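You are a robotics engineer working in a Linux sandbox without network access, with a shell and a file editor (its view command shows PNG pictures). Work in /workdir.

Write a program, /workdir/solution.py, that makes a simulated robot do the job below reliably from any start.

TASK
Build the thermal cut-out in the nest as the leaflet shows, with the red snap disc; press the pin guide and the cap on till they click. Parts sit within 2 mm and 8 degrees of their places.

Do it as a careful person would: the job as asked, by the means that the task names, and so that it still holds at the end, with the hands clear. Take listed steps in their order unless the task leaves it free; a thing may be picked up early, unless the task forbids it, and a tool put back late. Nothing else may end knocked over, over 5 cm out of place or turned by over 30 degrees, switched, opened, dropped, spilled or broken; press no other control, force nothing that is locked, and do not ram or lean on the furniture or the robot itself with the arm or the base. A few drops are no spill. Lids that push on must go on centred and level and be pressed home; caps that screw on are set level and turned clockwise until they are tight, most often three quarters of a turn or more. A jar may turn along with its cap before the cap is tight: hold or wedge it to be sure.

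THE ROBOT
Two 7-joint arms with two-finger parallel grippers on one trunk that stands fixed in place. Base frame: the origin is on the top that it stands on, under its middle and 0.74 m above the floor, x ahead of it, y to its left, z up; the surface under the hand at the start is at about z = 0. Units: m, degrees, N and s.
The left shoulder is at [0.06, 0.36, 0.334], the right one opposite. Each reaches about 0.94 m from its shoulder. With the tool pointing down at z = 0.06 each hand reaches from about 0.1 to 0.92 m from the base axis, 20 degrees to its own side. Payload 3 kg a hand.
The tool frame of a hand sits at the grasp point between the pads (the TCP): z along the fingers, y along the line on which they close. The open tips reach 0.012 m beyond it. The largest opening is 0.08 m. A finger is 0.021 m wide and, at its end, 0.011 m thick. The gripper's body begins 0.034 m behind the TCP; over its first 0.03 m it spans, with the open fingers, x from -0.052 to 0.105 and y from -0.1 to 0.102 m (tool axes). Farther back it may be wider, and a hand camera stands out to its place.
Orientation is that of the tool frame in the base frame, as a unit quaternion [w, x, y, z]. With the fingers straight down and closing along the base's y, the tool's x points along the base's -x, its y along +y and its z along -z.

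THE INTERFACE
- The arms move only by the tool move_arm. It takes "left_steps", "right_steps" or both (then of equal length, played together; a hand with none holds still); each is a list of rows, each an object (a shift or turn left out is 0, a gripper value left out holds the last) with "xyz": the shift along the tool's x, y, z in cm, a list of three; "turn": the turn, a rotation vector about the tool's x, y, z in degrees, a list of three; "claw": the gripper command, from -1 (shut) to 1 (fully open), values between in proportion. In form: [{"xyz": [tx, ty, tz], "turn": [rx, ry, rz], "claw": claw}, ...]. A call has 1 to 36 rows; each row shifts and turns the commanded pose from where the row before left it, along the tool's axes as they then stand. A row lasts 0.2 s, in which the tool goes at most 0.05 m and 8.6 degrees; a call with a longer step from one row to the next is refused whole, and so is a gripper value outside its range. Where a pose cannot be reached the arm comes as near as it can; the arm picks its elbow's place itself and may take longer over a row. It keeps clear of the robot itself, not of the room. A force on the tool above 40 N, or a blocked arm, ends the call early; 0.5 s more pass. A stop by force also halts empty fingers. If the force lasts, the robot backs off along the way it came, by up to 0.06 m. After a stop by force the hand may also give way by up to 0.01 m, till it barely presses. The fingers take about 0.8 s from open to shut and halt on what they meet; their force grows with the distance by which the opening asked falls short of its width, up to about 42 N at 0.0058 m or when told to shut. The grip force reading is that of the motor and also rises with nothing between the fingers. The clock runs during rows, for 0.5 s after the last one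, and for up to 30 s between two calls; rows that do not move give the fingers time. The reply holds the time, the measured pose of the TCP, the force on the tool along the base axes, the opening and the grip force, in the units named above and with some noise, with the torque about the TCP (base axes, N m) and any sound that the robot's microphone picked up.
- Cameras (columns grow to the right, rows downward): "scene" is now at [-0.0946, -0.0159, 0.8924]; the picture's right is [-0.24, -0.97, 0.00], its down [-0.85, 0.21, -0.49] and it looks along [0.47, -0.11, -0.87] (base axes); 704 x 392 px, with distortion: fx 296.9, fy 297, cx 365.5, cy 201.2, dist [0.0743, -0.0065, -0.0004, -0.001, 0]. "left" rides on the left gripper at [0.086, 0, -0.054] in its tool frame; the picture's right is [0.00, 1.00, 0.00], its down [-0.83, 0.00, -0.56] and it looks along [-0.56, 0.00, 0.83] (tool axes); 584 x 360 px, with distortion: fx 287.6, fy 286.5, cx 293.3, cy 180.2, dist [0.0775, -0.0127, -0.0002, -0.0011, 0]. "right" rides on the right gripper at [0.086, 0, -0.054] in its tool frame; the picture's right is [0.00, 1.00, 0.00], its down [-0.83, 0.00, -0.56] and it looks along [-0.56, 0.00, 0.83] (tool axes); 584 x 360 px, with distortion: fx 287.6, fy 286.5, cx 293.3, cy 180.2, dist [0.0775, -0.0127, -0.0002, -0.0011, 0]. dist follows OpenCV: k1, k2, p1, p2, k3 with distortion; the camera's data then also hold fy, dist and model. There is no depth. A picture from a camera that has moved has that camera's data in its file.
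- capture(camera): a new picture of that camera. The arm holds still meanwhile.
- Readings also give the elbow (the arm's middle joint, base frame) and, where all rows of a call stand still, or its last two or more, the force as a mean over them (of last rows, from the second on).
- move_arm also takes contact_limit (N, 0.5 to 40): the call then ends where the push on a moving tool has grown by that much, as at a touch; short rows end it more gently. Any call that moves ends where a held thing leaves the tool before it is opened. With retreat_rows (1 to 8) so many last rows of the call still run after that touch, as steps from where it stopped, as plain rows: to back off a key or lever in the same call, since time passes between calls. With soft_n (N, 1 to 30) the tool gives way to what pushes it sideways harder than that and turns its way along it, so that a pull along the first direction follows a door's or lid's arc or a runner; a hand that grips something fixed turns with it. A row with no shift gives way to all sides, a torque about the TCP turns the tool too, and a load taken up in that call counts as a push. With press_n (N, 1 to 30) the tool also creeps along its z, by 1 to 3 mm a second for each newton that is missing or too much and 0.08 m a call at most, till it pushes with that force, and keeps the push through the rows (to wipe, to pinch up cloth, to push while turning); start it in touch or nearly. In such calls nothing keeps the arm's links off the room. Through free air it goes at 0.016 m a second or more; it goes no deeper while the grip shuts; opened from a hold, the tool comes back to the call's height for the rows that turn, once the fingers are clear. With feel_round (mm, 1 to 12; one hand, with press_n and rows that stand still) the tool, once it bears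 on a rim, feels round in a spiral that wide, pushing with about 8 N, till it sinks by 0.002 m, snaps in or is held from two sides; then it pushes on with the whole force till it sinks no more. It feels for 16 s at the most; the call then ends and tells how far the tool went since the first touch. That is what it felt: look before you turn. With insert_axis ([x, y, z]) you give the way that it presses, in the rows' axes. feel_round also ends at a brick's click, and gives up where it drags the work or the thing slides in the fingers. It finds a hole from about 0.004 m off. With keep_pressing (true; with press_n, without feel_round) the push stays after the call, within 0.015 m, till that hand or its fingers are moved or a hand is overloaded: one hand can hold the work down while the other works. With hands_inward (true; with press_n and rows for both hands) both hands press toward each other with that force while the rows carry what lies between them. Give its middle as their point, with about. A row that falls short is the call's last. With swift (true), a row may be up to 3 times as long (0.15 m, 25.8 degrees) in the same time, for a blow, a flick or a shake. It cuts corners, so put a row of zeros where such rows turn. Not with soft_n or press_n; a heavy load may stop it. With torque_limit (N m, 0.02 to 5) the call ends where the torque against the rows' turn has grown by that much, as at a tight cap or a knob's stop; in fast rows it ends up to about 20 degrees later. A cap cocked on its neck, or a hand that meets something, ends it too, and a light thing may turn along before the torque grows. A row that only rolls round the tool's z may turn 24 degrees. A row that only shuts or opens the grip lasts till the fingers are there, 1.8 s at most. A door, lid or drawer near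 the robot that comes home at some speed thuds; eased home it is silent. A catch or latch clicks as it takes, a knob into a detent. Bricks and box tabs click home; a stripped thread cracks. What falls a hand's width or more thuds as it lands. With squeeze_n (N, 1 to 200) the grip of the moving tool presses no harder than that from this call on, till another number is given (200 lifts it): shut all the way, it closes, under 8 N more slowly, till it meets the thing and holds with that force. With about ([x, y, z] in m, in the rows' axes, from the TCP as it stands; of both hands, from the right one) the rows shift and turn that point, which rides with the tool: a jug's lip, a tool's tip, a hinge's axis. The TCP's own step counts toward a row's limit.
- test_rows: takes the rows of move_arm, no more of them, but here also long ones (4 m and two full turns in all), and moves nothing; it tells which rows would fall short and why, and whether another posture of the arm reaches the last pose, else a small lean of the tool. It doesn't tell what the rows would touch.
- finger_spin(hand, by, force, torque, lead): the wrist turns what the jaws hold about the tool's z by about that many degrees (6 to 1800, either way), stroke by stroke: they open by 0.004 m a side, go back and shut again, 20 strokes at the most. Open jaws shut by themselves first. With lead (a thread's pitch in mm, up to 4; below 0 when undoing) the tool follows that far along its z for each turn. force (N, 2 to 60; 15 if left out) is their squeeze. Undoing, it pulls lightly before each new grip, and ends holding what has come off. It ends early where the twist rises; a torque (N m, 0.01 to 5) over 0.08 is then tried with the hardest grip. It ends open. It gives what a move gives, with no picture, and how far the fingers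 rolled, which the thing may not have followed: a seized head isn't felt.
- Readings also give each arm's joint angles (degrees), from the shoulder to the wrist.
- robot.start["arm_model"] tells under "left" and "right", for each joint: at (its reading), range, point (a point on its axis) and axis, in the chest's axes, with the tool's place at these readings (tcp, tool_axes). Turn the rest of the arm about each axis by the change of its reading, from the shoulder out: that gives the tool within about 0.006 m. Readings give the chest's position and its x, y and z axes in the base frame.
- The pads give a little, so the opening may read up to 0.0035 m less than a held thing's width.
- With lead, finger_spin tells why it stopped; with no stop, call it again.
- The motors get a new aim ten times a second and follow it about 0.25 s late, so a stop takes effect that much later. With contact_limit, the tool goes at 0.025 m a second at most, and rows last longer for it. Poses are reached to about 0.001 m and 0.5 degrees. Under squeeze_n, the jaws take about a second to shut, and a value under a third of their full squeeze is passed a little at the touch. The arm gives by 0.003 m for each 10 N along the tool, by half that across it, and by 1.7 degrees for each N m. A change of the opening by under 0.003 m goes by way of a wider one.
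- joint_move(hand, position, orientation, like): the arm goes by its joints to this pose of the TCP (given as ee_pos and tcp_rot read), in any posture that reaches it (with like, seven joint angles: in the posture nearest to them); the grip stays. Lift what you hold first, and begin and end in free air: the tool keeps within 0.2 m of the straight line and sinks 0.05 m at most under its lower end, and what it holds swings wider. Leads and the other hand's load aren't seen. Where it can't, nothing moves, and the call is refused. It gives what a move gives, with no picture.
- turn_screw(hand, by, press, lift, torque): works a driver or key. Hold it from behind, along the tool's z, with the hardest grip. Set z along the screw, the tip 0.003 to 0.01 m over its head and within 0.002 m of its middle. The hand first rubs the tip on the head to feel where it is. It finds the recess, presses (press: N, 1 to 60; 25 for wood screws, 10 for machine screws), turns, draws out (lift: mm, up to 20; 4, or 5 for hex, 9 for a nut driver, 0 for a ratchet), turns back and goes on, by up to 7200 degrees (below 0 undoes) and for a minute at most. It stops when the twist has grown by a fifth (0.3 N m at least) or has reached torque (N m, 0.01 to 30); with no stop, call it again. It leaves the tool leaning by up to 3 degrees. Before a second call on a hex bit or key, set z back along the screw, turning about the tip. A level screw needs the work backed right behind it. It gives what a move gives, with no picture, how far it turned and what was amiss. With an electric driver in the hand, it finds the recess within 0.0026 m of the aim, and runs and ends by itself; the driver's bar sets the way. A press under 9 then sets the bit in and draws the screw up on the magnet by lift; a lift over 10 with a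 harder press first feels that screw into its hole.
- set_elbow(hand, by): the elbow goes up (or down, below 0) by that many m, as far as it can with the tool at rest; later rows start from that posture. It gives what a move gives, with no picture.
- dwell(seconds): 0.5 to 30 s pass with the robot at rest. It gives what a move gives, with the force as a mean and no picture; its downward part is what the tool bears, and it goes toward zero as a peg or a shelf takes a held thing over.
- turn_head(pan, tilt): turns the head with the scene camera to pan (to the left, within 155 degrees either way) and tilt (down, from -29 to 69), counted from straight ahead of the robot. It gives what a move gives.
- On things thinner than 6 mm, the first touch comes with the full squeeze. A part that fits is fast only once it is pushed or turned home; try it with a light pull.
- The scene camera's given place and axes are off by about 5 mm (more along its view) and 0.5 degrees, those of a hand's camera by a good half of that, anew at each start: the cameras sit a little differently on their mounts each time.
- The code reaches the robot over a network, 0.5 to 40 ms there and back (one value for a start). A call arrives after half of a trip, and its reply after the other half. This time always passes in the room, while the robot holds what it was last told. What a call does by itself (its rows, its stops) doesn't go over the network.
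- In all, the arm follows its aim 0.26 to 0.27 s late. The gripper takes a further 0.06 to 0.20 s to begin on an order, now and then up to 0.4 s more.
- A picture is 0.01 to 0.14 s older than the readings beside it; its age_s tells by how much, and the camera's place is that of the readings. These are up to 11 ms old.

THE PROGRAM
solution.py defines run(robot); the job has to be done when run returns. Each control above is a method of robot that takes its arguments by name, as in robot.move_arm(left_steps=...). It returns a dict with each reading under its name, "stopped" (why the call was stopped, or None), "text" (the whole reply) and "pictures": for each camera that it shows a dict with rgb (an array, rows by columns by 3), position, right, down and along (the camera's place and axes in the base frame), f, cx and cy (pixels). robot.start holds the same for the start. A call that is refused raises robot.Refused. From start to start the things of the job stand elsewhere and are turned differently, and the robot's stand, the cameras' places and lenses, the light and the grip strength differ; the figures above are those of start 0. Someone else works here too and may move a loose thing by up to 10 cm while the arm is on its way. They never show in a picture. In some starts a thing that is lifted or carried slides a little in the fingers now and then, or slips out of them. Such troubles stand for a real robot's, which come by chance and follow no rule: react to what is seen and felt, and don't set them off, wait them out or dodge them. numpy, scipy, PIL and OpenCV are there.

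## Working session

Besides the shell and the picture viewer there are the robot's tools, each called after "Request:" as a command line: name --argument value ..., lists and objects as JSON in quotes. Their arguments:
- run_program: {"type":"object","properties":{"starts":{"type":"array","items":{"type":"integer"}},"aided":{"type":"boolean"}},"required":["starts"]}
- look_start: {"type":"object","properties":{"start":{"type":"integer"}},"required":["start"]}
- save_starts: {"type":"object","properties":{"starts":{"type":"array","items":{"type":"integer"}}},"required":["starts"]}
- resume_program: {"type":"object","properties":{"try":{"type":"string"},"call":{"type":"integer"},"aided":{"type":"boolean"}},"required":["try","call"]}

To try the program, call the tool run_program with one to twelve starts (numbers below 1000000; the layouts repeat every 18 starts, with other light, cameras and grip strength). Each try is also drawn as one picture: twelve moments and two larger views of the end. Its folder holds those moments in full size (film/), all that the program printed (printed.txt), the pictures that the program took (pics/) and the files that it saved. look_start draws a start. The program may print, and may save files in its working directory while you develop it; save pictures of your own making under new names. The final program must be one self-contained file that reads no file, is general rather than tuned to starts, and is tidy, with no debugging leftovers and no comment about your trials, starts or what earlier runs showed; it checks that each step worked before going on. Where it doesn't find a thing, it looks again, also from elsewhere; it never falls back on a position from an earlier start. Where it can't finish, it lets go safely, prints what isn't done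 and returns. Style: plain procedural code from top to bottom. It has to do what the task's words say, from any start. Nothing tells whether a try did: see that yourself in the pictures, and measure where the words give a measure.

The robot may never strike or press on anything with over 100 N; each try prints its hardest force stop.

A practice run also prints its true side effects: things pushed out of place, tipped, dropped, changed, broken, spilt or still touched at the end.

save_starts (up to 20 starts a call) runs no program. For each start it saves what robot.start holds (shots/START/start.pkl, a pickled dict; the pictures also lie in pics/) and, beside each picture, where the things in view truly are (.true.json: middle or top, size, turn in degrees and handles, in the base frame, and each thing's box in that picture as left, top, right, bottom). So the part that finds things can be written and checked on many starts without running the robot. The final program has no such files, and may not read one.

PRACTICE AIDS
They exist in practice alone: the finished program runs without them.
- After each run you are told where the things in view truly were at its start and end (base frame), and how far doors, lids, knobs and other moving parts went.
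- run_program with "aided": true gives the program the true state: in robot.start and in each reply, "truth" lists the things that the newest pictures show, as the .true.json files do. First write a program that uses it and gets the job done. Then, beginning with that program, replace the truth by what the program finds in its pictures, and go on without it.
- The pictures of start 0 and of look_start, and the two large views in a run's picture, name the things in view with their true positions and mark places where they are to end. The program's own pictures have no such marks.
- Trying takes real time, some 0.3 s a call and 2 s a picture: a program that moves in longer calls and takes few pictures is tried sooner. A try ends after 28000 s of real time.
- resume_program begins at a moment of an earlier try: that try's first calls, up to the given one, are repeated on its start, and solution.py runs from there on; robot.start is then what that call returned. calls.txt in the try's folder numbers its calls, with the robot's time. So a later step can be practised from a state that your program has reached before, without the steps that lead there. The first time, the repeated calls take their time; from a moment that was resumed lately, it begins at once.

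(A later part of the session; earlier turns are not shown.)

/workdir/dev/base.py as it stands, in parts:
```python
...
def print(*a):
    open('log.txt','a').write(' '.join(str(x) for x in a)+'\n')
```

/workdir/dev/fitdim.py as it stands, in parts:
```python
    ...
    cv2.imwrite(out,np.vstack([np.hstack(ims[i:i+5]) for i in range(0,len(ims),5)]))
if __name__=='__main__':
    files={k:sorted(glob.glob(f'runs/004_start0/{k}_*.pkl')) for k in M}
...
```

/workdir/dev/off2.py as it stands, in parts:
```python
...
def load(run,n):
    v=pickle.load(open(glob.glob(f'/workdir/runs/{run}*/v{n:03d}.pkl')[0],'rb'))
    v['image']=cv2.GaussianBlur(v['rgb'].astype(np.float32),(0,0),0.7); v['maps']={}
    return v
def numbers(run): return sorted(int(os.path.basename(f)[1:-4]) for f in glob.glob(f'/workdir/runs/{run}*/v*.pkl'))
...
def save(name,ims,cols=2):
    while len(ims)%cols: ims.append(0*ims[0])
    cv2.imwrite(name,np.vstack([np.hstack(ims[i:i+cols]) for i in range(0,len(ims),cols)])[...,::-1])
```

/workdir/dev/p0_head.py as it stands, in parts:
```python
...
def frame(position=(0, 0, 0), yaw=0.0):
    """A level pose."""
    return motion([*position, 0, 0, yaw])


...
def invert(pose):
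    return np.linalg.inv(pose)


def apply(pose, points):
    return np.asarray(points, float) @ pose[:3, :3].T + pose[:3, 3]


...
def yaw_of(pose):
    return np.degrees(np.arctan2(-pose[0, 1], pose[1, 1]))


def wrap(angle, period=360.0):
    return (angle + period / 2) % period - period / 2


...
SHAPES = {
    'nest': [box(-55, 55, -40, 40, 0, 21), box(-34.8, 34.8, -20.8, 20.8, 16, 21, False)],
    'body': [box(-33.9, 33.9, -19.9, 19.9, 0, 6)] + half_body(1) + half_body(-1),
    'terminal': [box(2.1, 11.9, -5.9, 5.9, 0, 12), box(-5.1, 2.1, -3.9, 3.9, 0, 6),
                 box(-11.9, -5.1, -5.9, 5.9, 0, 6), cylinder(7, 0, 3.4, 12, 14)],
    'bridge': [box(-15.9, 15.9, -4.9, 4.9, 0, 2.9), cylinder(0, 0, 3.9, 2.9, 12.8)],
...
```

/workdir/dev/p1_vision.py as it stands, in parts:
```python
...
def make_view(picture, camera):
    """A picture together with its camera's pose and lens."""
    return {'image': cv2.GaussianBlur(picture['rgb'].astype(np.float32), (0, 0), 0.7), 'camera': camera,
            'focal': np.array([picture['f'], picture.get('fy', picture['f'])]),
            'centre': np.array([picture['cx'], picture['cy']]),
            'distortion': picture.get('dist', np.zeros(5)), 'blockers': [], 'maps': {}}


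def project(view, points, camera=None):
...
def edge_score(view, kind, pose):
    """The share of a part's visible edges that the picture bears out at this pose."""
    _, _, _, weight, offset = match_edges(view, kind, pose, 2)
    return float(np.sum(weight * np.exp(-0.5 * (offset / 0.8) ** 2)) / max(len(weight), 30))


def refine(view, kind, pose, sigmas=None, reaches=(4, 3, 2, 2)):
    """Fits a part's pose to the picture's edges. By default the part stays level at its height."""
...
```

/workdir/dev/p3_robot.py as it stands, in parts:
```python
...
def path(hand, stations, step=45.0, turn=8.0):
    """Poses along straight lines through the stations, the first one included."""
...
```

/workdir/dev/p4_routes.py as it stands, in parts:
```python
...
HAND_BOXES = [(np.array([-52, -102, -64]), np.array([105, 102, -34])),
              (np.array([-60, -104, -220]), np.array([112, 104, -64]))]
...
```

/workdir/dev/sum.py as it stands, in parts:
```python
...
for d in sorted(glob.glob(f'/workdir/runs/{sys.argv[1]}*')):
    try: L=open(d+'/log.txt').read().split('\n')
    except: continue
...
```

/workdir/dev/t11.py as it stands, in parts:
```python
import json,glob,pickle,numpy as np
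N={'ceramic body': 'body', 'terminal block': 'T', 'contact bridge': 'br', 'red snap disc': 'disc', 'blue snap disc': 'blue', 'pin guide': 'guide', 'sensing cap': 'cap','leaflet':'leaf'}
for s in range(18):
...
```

```bash
cd /workdir; cat > dev/t12.py <<'E'
import sys; sys.path.insert(0,'dev')
from off2 import *
B=eval(sys.argv[1]) if len(sys.argv)>1 else HAND_BOXES
ims=[]
for n in numbers('017'):
    v=load('017',n); T=pickle.load(open(glob.glob(f'runs/017*/other{n:03d}.pkl')[0],'rb'))
    im=cv2.resize(v['rgb'],None,fx=1.4,fy=1.4,interpolation=cv2.INTER_CUBIC)
    for i,(lo,hi) in enumerate(B):
        c=np.array(list(itertools.product(*zip(lo,hi))),float)
        for a in range(8):
            for b in (1,2,4):
                if not a&b:
                    p=(project(v,apply(T,np.linspace(c[a],c[a|b],12)))+.5)*1.4-.5
                    cv2.polylines(im,[np.rint(p).astype(np.int32)],False,[(255,0,0),(0,200,0),(0,100,255),(255,0,255)][i%4],1,cv2.LINE_AA)
    ims.append(im)
save('m1.png',ims,2)
E
python3 dev/t12.py "[((-33,-104,-100),(33,104,-34)),((33,-25,-80),(106,25,-36))]"
```

```text
(no output)
```

View /workdir/m1.png

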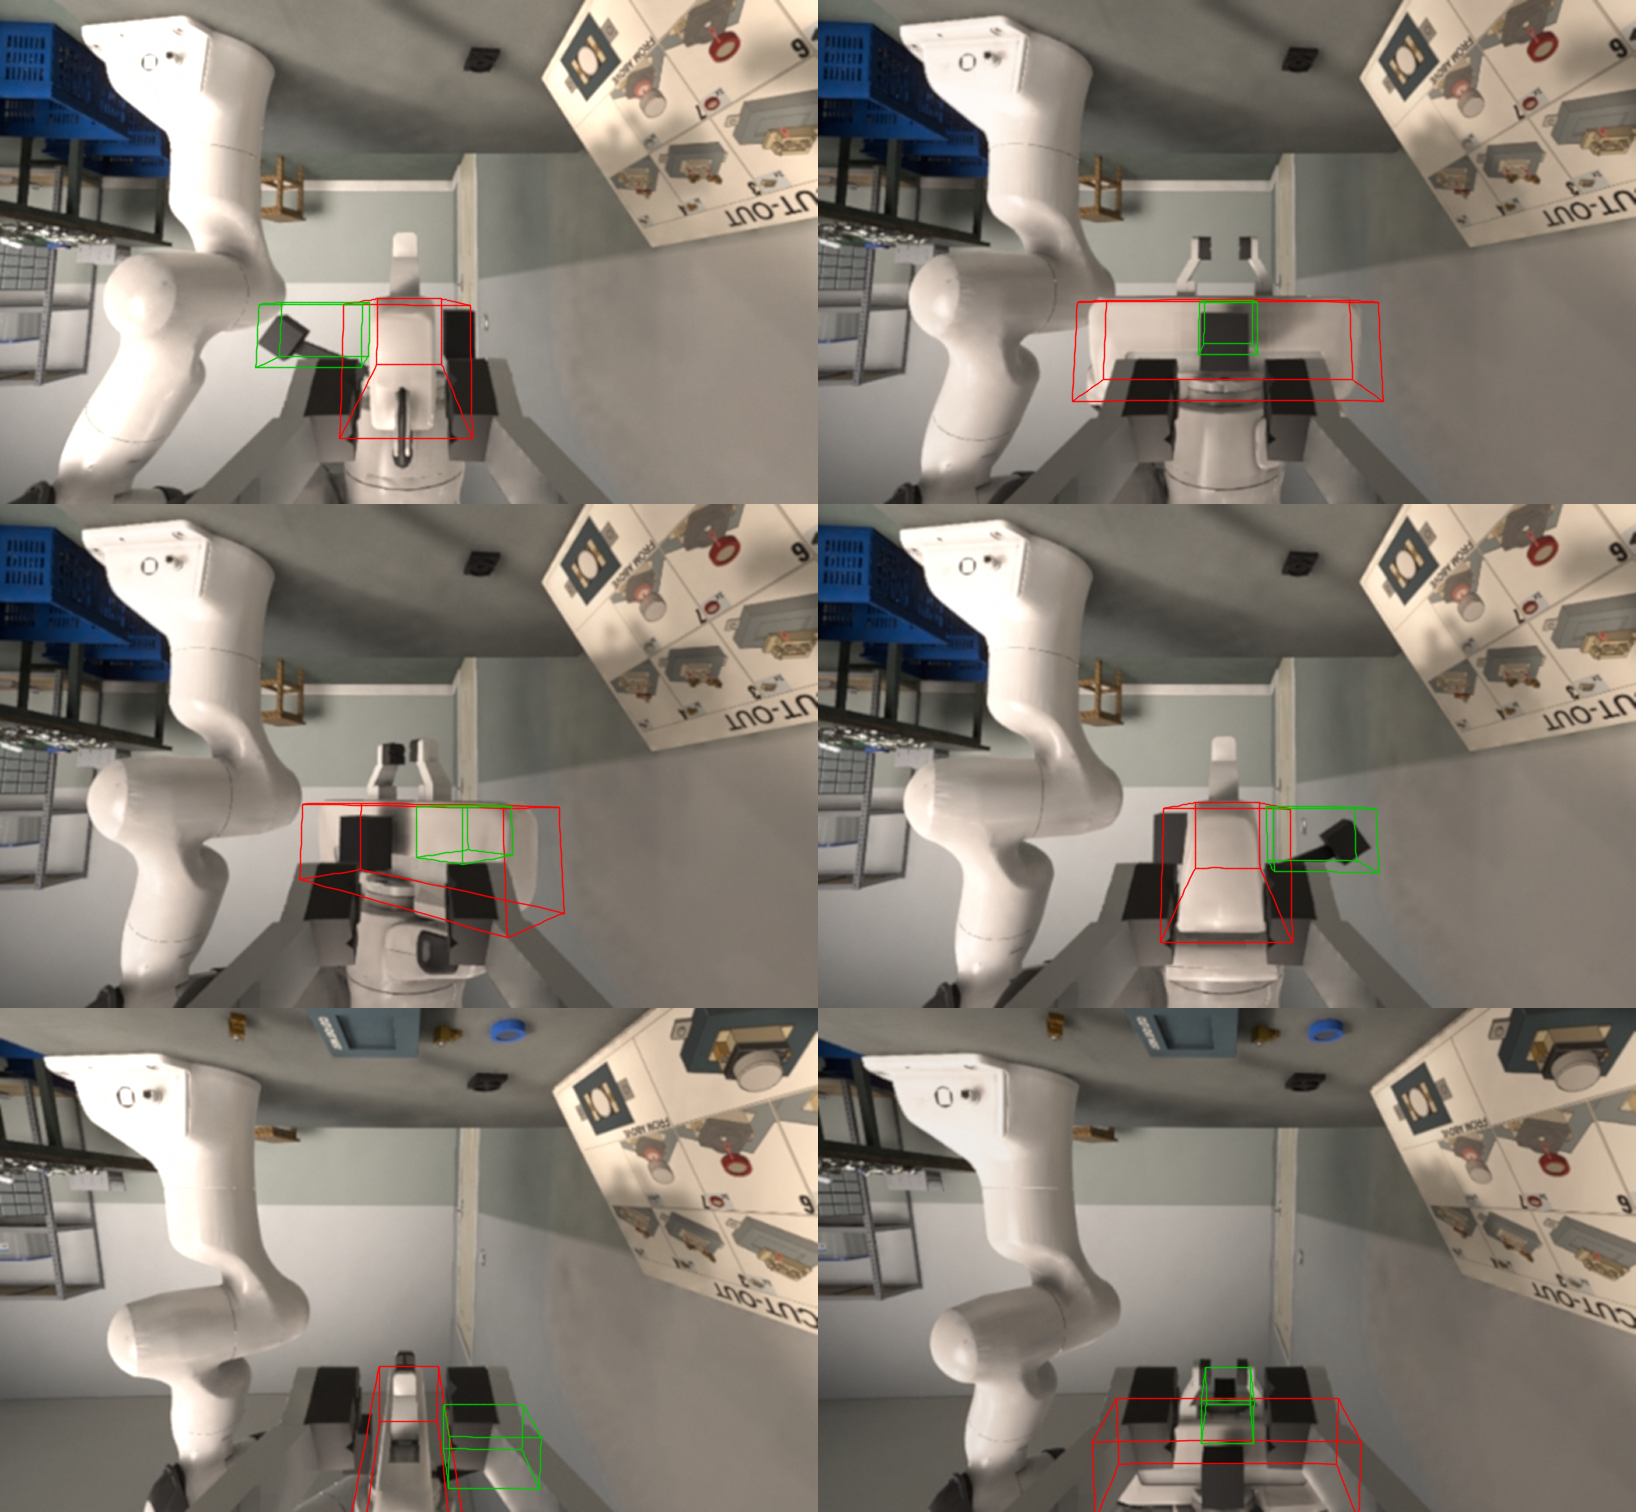

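```bash
cd /workdir
cat > dev/t13.py <<'E'
import sys,re; sys.path.insert(0,'dev')
from off2 import *
NAMES = {'ceramic body': 'body', 'terminal block': 'terminal', 'contact bridge': 'bridge', 'red snap disc': 'disc', 'pin guide': 'guide', 'sensing cap': 'cap'}
H={'body': 11.5, 'terminal': 7.25, 'bridge': 7, 'guide': 6.25, 'disc': 4, 'cap': 6}
def truth(v,kind,near):
    ts=[t for t in v['truth'] or [] if NAMES.get(t['name'])==kind]
    if not ts: return None
    t=min(ts,key=lambda t:np.linalg.norm(np.array(t['centre'])*1000-near))
    return frame(np.array(t['centre'])*1000-[0,0,H[kind]],t['yaw'])
def grips(pats):
  for pat in pats:
    for d in sorted(glob.glob(f'runs/{pat}*')):
        run=d.split('/')[1]; cur=None
        for l in open(d+'/log.txt'):
            m=re.match(r'\[(\d+) .*?\] hover (\w+) \[(.*?)\]',l)
            if m:
                p=[float(x) for x in m[3].split()]; cur=dict(run=run,kind=m[2],hover=int(m[1]),pose=frame(p[:3],p[3]))
            m=re.match(r'\[(\d+) .*?\] gripped',l)
            if m: cur['gripped']=int(m[1])
            m=re.match(r'\[(\d+) .*?\] held',l)
            if m and 'held' not in cur: cur['held']=int(m[1]); yield cur
if __name__=='__main__':
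  rows=[]
  for g in grips(sys.argv[1:]):
    k=g['kind']; vh,vg,vn=(load(g['run'],g[x]) for x in ('hover','gripped','held'))
    held=invert(vg['tool'])@g['pose']
    side='cam sees '+('screw' if held[0,0]>0 else 'pad') if k=='terminal' else ''
    held[1,3]=0
    if k in('body','terminal','guide'):
        yaw=np.degrees(np.arctan2(held[1,0],held[0,0])); held=frame(held[:3,3],-wrap(yaw,90))@frame(-held[:3,3])@held
    tx=[]
    for v in (vg,vn):
        t=truth(v,k,(v['tool']@held)[:3,3]); tx.append((invert(v['tool'])@t)[:3,3]-held[:3,3] if t is not None else np.full(3,np.nan))
    out=[]
    for v in (vg,vn):
        # scan along the tool's x
        xs=np.arange(-8,8.1,.25); sc=np.array([edge_score(v,k,v['tool']@frame((x,0,0))@held) for x in xs])
        out.append((xs[sc.argmax()],sc.max(),sc[32]))
    print('%-8s %-14s %-12s truth x %5.1f %5.1f  y %5.1f z %5.1f | gripped %5.2f (%.2f %.2f) held %5.2f (%.2f %.2f)'%(k,side,g['run'][1:]+':%d'%g['held'],tx[0][0],tx[1][0],tx[1][1],tx[1][2],*out[0],*out[1]))
E
python3 dev/t13.py 013 014 | sort
```

```text
body                    13_start0:108 truth x   0.2   0.6  y  -0.1 z   0.2 | gripped -0.50 (0.55 0.49) held -0.50 (0.61 0.51)
body                    14_start1:114 truth x  -0.1  -0.2  y  -0.3 z   4.3 | gripped -0.25 (0.43 0.41) held  4.50 (0.28 0.21)
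body                    14_start1:143 truth x  -0.0   0.1  y   0.2 z   4.6 | gripped  0.00 (0.50 0.50) held  0.00 (0.28 0.28)
body                    14_start1:186 truth x   0.5  -0.4  y  -0.0 z   0.4 | gripped -0.50 (0.45 0.43) held  0.00 (0.44 0.44)
body                    14_start2:135 truth x   0.7   0.6  y  -0.1 z  -0.3 | gripped -0.50 (0.55 0.50) held -0.50 (0.57 0.54)
body                    14_start3:136 truth x  -0.1   0.8  y  -0.4 z  -0.2 | gripped -0.50 (0.49 0.46) held -0.50 (0.50 0.46)
body                    14_start4:357 truth x   0.8  -0.0  y  -0.1 z   0.0 | gripped -0.50 (0.61 0.54) held -0.50 (0.65 0.60)
body                    14_start5:150 truth x   0.8   0.6  y   0.1 z  -0.2 | gripped  0.00 (0.61 0.61) held  0.25 (0.66 0.65)
body                    14_start8:120 truth x   0.4  -0.0  y  -0.6 z   0.1 | gripped -0.25 (0.49 0.46) held -0.25 (0.55 0.53)
bridge                  13_start0:287 truth x  -0.0   0.5  y  -0.5 z   0.3 | gripped -0.25 (0.68 0.63) held -0.50 (0.70 0.60)
bridge                  14_start2:308 truth x   0.6  -0.2  y  -0.3 z   0.2 | gripped -0.50 (0.56 0.37) held -0.50 (0.60 0.52)
bridge                  14_start3:257 truth x   1.0   0.5  y   0.0 z   0.2 | gripped -0.25 (0.57 0.56) held -0.25 (0.47 0.47)
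bridge                  14_start4:561 truth x   0.4   0.5  y   0.1 z   0.0 | gripped -1.00 (0.49 0.27) held -0.75 (0.59 0.38)
bridge                  14_start5:275 truth x   0.7   0.6  y  -0.2 z   0.1 | gripped -0.50 (0.42 0.35) held -0.25 (0.55 0.48)
bridge                  14_start5:431 truth x   0.3   0.5  y  -0.2 z   0.5 | gripped  0.00 (0.42 0.42) held -0.25 (0.49 0.44)
cap                     13_start0:403 truth x  -0.4  -0.4  y  -0.7 z  -1.0 | gripped -0.75 (0.55 0.29) held -1.00 (0.57 0.24)
cap                     14_start2:423 truth x  -0.5   0.1  y  -0.2 z  -0.2 | gripped -0.50 (0.51 0.47) held -0.50 (0.52 0.45)
cap                     14_start3:375 truth x   0.7   0.5  y   0.4 z  -0.3 | gripped  0.00 (0.47 0.47) held -0.25 (0.62 0.58)
cap                     14_start5:573 truth x   0.6   0.7  y  -0.6 z  -0.2 | gripped  0.00 (0.64 0.64) held  0.00 (0.68 0.68)
disc                    13_start0:361 truth x   0.5   1.0  y  -0.2 z  -0.2 | gripped  0.00 (0.66 0.66) held  0.00 (0.75 0.75)
disc                    14_start2:385 truth x   0.1   0.6  y  -0.4 z   0.0 | gripped -0.25 (0.71 0.70) held -0.25 (0.70 0.69)
disc                    14_start3:338 truth x   0.4   1.1  y   0.1 z  -0.2 | gripped -0.50 (0.63 0.50) held -0.50 (0.76 0.57)
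disc                    14_start5:534 truth x   0.6   0.8  y  -0.6 z  -0.1 | gripped  0.00 (0.56 0.56) held  0.25 (0.65 0.64)
guide                   13_start0:321 truth x   0.7   0.3  y  -0.4 z  -0.2 | gripped -0.25 (0.59 0.51) held -0.25 (0.63 0.54)
guide                   14_start2:343 truth x   0.6   0.4  y   0.2 z  -0.2 | gripped  0.00 (0.56 0.56) held  0.00 (0.53 0.53)
guide                   14_start3:299 truth x   0.9   1.0  y  -0.1 z   0.6 | gripped -0.50 (0.57 0.50) held -0.25 (0.54 0.44)
guide                   14_start5:496 truth x   1.2   0.2  y   0.3 z  -0.4 | gripped  0.00 (0.52 0.52) held  0.00 (0.53 0.53)
terminal cam sees pad   13_start0:189 truth x   0.4   0.5  y  -0.6 z   0.0 | gripped  0.25 (0.63 0.62) held -0.75 (0.58 0.55)
terminal cam sees pad   13_start0:252 truth x   0.6   0.4  y  -0.4 z   0.1 | gripped -0.25 (0.45 0.44) held -0.25 (0.48 0.47)
terminal cam sees pad   14_start2:202 truth x   0.2   0.2  y  -0.4 z   0.1 | gripped  0.00 (0.48 0.48) held -0.75 (0.45 0.44)
terminal cam sees pad   14_start2:273 truth x  -0.4  -0.4  y   0.4 z   0.2 | gripped -0.50 (0.60 0.47) held  0.25 (0.66 0.64)
terminal cam sees pad   14_start3:171 truth x   0.5   1.3  y   0.2 z   0.4 | gripped  0.00 (0.59 0.59) held -0.50 (0.56 0.46)
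terminal cam sees pad   14_start3:213 truth x   0.3  -0.0  y   0.2 z  -0.1 | gripped  0.00 (0.55 0.55) held  0.00 (0.53 0.53)
terminal cam sees pad   14_start5:189 truth x   0.6   0.0  y   0.3 z  -0.3 | gripped  0.25 (0.61 0.60) held -0.75 (0.56 0.50)
terminal cam sees screw 14_start1:356 truth x  -0.2  -0.1  y   0.2 z   0.5 | gripped -1.00 (0.50 0.30) held -0.75 (0.37 0.29)
terminal cam sees screw 14_start1:523 truth x   0.3   0.1  y   0.1 z   0.1 | gripped  0.25 (0.42 0.40) held -0.75 (0.40 0.29)
terminal cam sees screw 14_start2:171 truth x  -0.0   0.8  y   0.3 z   7.3 | gripped  0.00 (0.67 0.67) held  7.00 (0.29 0.20)
terminal cam sees screw 14_start4:393 truth x   0.6   0.5  y  -0.5 z  -0.0 | gripped -0.25 (0.58 0.49) held -0.25 (0.47 0.45)
terminal cam sees screw 14_start4:421 truth x   0.5   0.0  y   0.3 z   0.2 | gripped -1.25 (0.50 0.22) held -0.75 (0.47 0.31)
terminal cam sees screw 14_start4:450 truth x   0.9   1.2  y  -0.4 z  -0.2 | gripped  0.00 (0.56 0.56) held  0.25 (0.52 0.51)
terminal cam sees screw 14_start4:523 truth x   0.2   0.9  y  -0.5 z   0.4 | gripped -0.25 (0.65 0.58) held -0.75 (0.56 0.52)
terminal cam sees screw 14_start5:222 truth x  -0.2   0.3  y  -0.1 z   0.8 | gripped -1.75 (0.64 0.29) held -1.25 (0.50 0.33)
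terminal cam sees screw 14_start8:966 truth x  -0.2   0.3  y   0.4 z   0.1 | gripped -1.50 (0.56 0.30) held -1.50 (0.52 0.34)
```

```bash
cd /workdir; cat > dev/t14.py <<'E'
import sys; sys.path.insert(0,'dev')
from t13 import *
for g in grips(sys.argv[1:]):
    k=g['kind']; vg,vn=(load(g['run'],g[x]) for x in ('gripped','held'))
    held=invert(vg['tool'])@g['pose']; held[1,3]=0
    if k in('body','terminal','guide'):
        yaw=np.degrees(np.arctan2(held[1,0],held[0,0])); held=frame(held[:3,3],-wrap(yaw,90))@frame(-held[:3,3])@held
    t=truth(vn,k,(vn['tool']@held)[:3,3]); tz=((invert(vn['tool'])@t)[:3,3]-held[:3,3])[2]
    zs=np.arange(-2,12.1,.5); sc=np.array([edge_score(vn,k,vn['tool']@frame((0,0,z))@held) for z in zs])
    ck=SEATS[k][0]; s=''
    if ck=='nest': tp=None
    else: tp=truth(vn,ck,vn['tool'][:3,3])
    if tp is not None:
        tp[2,3]={'body':16,'guide':34}[ck]
        vn['blockers']=[b for b in vn['blockers'] if b[0]!=SHAPES[ck]]+[(SHAPES[k],vn['tool']@held)]
        p,c=refine(vn,ck,tp,(1,1,0,0,0,1)); s='carrier true-est %s %.2f'%(vn['tool'][:3,:3].T@(tp-p)[:3,3],c)
    yw=''
    if k=='bridge':
        yw='yaw true %.1f fit %.1f'%(wrap(yaw_of(t)-yaw_of(vn['tool']@held),180),yaw_of(invert(vn['tool']@held)@refine(vn,k,vn['tool']@held,(1,0.1,0,0,0,10))[0]))
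    print('%-8s %-14s true z %4.1f | near %.2f at %4.1f  far %.2f at %4.1f'%(k,g['run'][1:]+':%d'%g['held'],tz,sc[:9].max(),zs[sc[:9].argmax()],sc[10:].max(),zs[10+sc[10:].argmax()]),s,yw)
E
python3 dev/t14.py 013 014 | sort
```

```text
body     13_start0:108  true z  0.2 | near 0.67 at -0.5  far 0.34 at  5.5  
body     14_start1:114  true z  4.3 | near 0.28 at  2.0  far 0.55 at  4.0  
body     14_start1:143  true z  4.6 | near 0.28 at  0.0  far 0.50 at  5.5  
body     14_start1:186  true z  0.4 | near 0.44 at  0.0  far 0.32 at  6.0  
body     14_start2:135  true z -0.3 | near 0.60 at -0.5  far 0.33 at  5.0  
body     14_start3:136  true z -0.2 | near 0.55 at -0.5  far 0.33 at  6.0  
body     14_start4:357  true z  0.0 | near 0.65 at -0.5  far 0.36 at  5.5  
body     14_start5:150  true z -0.2 | near 0.65 at  0.0  far 0.35 at  6.0  
body     14_start8:120  true z  0.1 | near 0.60 at -0.5  far 0.35 at  5.5  
bridge   13_start0:287  true z  0.3 | near 0.69 at -0.5  far 0.38 at  3.0 carrier true-est [-0.21 -0.28 -0.  ] 0.66 yaw true -0.1 fit -0.3
bridge   14_start2:308  true z  0.2 | near 0.59 at -0.5  far 0.38 at  9.5 carrier true-est [ 0.36 -0.63  0.01] 0.69 yaw true 0.4 fit -1.2
bridge   14_start3:257  true z  0.2 | near 0.47 at  0.0  far 0.37 at  3.0 carrier true-est [0.03 0.33 0.  ] 0.56 yaw true 2.2 fit -1.5
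bridge   14_start4:561  true z  0.0 | near 0.57 at -0.5  far 0.33 at 11.5 carrier true-est [-0.2  -0.15  0.  ] 0.61 yaw true 5.3 fit 4.1
bridge   14_start5:275  true z  0.1 | near 0.48 at  0.0  far 0.39 at  3.5 carrier true-est [-0.47 -0.7   0.  ] 0.68 yaw true -0.6 fit -2.9
bridge   14_start5:431  true z  0.5 | near 0.44 at  0.0  far 0.31 at  8.0 carrier true-est [ 0.21 -0.12  0.  ] 0.65 yaw true -1.0 fit -3.5
cap      13_start0:403  true z -1.0 | near 0.51 at -0.5  far 0.35 at 10.5 carrier true-est [0.34 0.24 0.  ] 0.73 
cap      14_start2:423  true z -0.2 | near 0.52 at -0.5  far 0.35 at 11.0 carrier true-est [ 0.1  -0.31 -0.  ] 0.74 
cap      14_start3:375  true z -0.3 | near 0.58 at  0.0  far 0.37 at 11.5 carrier true-est [ 0.64  0.46 -0.  ] 0.70 
cap      14_start5:573  true z -0.2 | near 0.68 at  0.0  far 0.38 at 11.5 carrier true-est [ 1.28  0.33 -0.01] 0.70 
disc     13_start0:361  true z -0.2 | near 0.75 at  0.0  far 0.26 at  7.5 carrier true-est [ 1.11  0.35 -0.  ] 0.68 
disc     14_start2:385  true z  0.0 | near 0.69 at  0.0  far 0.27 at  7.5 carrier true-est [ 0.9  -0.09  0.  ] 0.66 
disc     14_start3:338  true z -0.2 | near 0.72 at -0.5  far 0.23 at  7.5 carrier true-est [ 0.7  -0.76  0.  ] 0.62 
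disc     14_start5:534  true z -0.1 | near 0.64 at  0.0  far 0.24 at  7.5 carrier true-est [ 0.75 -0.36 -0.  ] 0.72 
guide    13_start0:321  true z -0.2 | near 0.55 at -0.5  far 0.21 at  6.0 carrier true-est [-0.32  0.04 -0.  ] 0.65 
guide    14_start2:343  true z -0.2 | near 0.53 at  0.0  far 0.19 at  8.0 carrier true-est [ 0.07 -0.59  0.  ] 0.67 
guide    14_start3:299  true z  0.6 | near 0.57 at -0.5  far 0.20 at  7.5 carrier true-est [ 1.25 -0.24 -0.01] 0.63 
guide    14_start5:496  true z -0.4 | near 0.53 at  0.0  far 0.22 at  8.0 carrier true-est [ 0.42 -0.22 -0.  ] 0.68 
terminal 13_start0:189  true z  0.0 | near 0.58 at -0.5  far 0.33 at  3.5 carrier true-est [-0.21 -0.36 -0.  ] 0.64 
terminal 13_start0:252  true z  0.1 | near 0.47 at  0.0  far 0.23 at  3.5 carrier true-est [0.62 0.6  0.  ] 0.60 
terminal 14_start1:356  true z  0.5 | near 0.38 at -0.5  far 0.16 at  6.0 carrier true-est [-0.22 -0.53 -0.  ] 0.71 
terminal 14_start1:523  true z  0.1 | near 0.39 at -0.5  far 0.12 at  8.0 carrier true-est [0.12 0.38 0.  ] 0.52 
terminal 14_start2:171  true z  7.3 | near 0.20 at  0.0  far 0.38 at  5.5 carrier true-est [-0.52  0.27  0.  ] 0.43 
terminal 14_start2:202  true z  0.1 | near 0.44 at  0.0  far 0.24 at  6.5 carrier true-est [-0.3  -0.92  0.01] 0.72 
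terminal 14_start2:273  true z  0.2 | near 0.64 at  0.0  far 0.28 at  6.5 carrier true-est [0.13 0.5  0.  ] 0.67 
terminal 14_start3:171  true z  0.4 | near 0.55 at -0.5  far 0.28 at  3.5 carrier true-est [ 0.59 -0.11 -0.  ] 0.43 
terminal 14_start3:213  true z -0.1 | near 0.53 at  0.0  far 0.28 at  6.5 carrier true-est [ 0.2  -0.08 -0.  ] 0.56 
terminal 14_start4:393  true z -0.0 | near 0.45 at  0.0  far 0.17 at  5.5 carrier true-est [-0.1  -0.14 -0.  ] 0.75 
terminal 14_start4:421  true z  0.2 | near 0.44 at -0.5  far 0.16 at  5.0 carrier true-est [ 0.16 -0.38  0.  ] 0.67 
terminal 14_start4:450  true z -0.2 | near 0.51 at  0.0  far 0.18 at  6.0 carrier true-est [-0.08 -0.07  0.  ] 0.75 
terminal 14_start4:523  true z  0.4 | near 0.52 at -0.5  far 0.14 at 11.5 carrier true-est [ 0.62 -0.08  0.  ] 0.80 
terminal 14_start5:189  true z -0.3 | near 0.53 at -0.5  far 0.28 at  5.0 carrier true-est [ 0.43 -0.2   0.  ] 0.67 
terminal 14_start5:222  true z  0.8 | near 0.46 at -1.0  far 0.13 at  5.5 carrier true-est [ 0.69 -0.15 -0.  ] 0.80 
terminal 14_start8:966  true z  0.1 | near 0.47 at -1.0  far 0.19 at  7.0 carrier true-est [ 0.49 -0.41  0.  ] 0.69 
```

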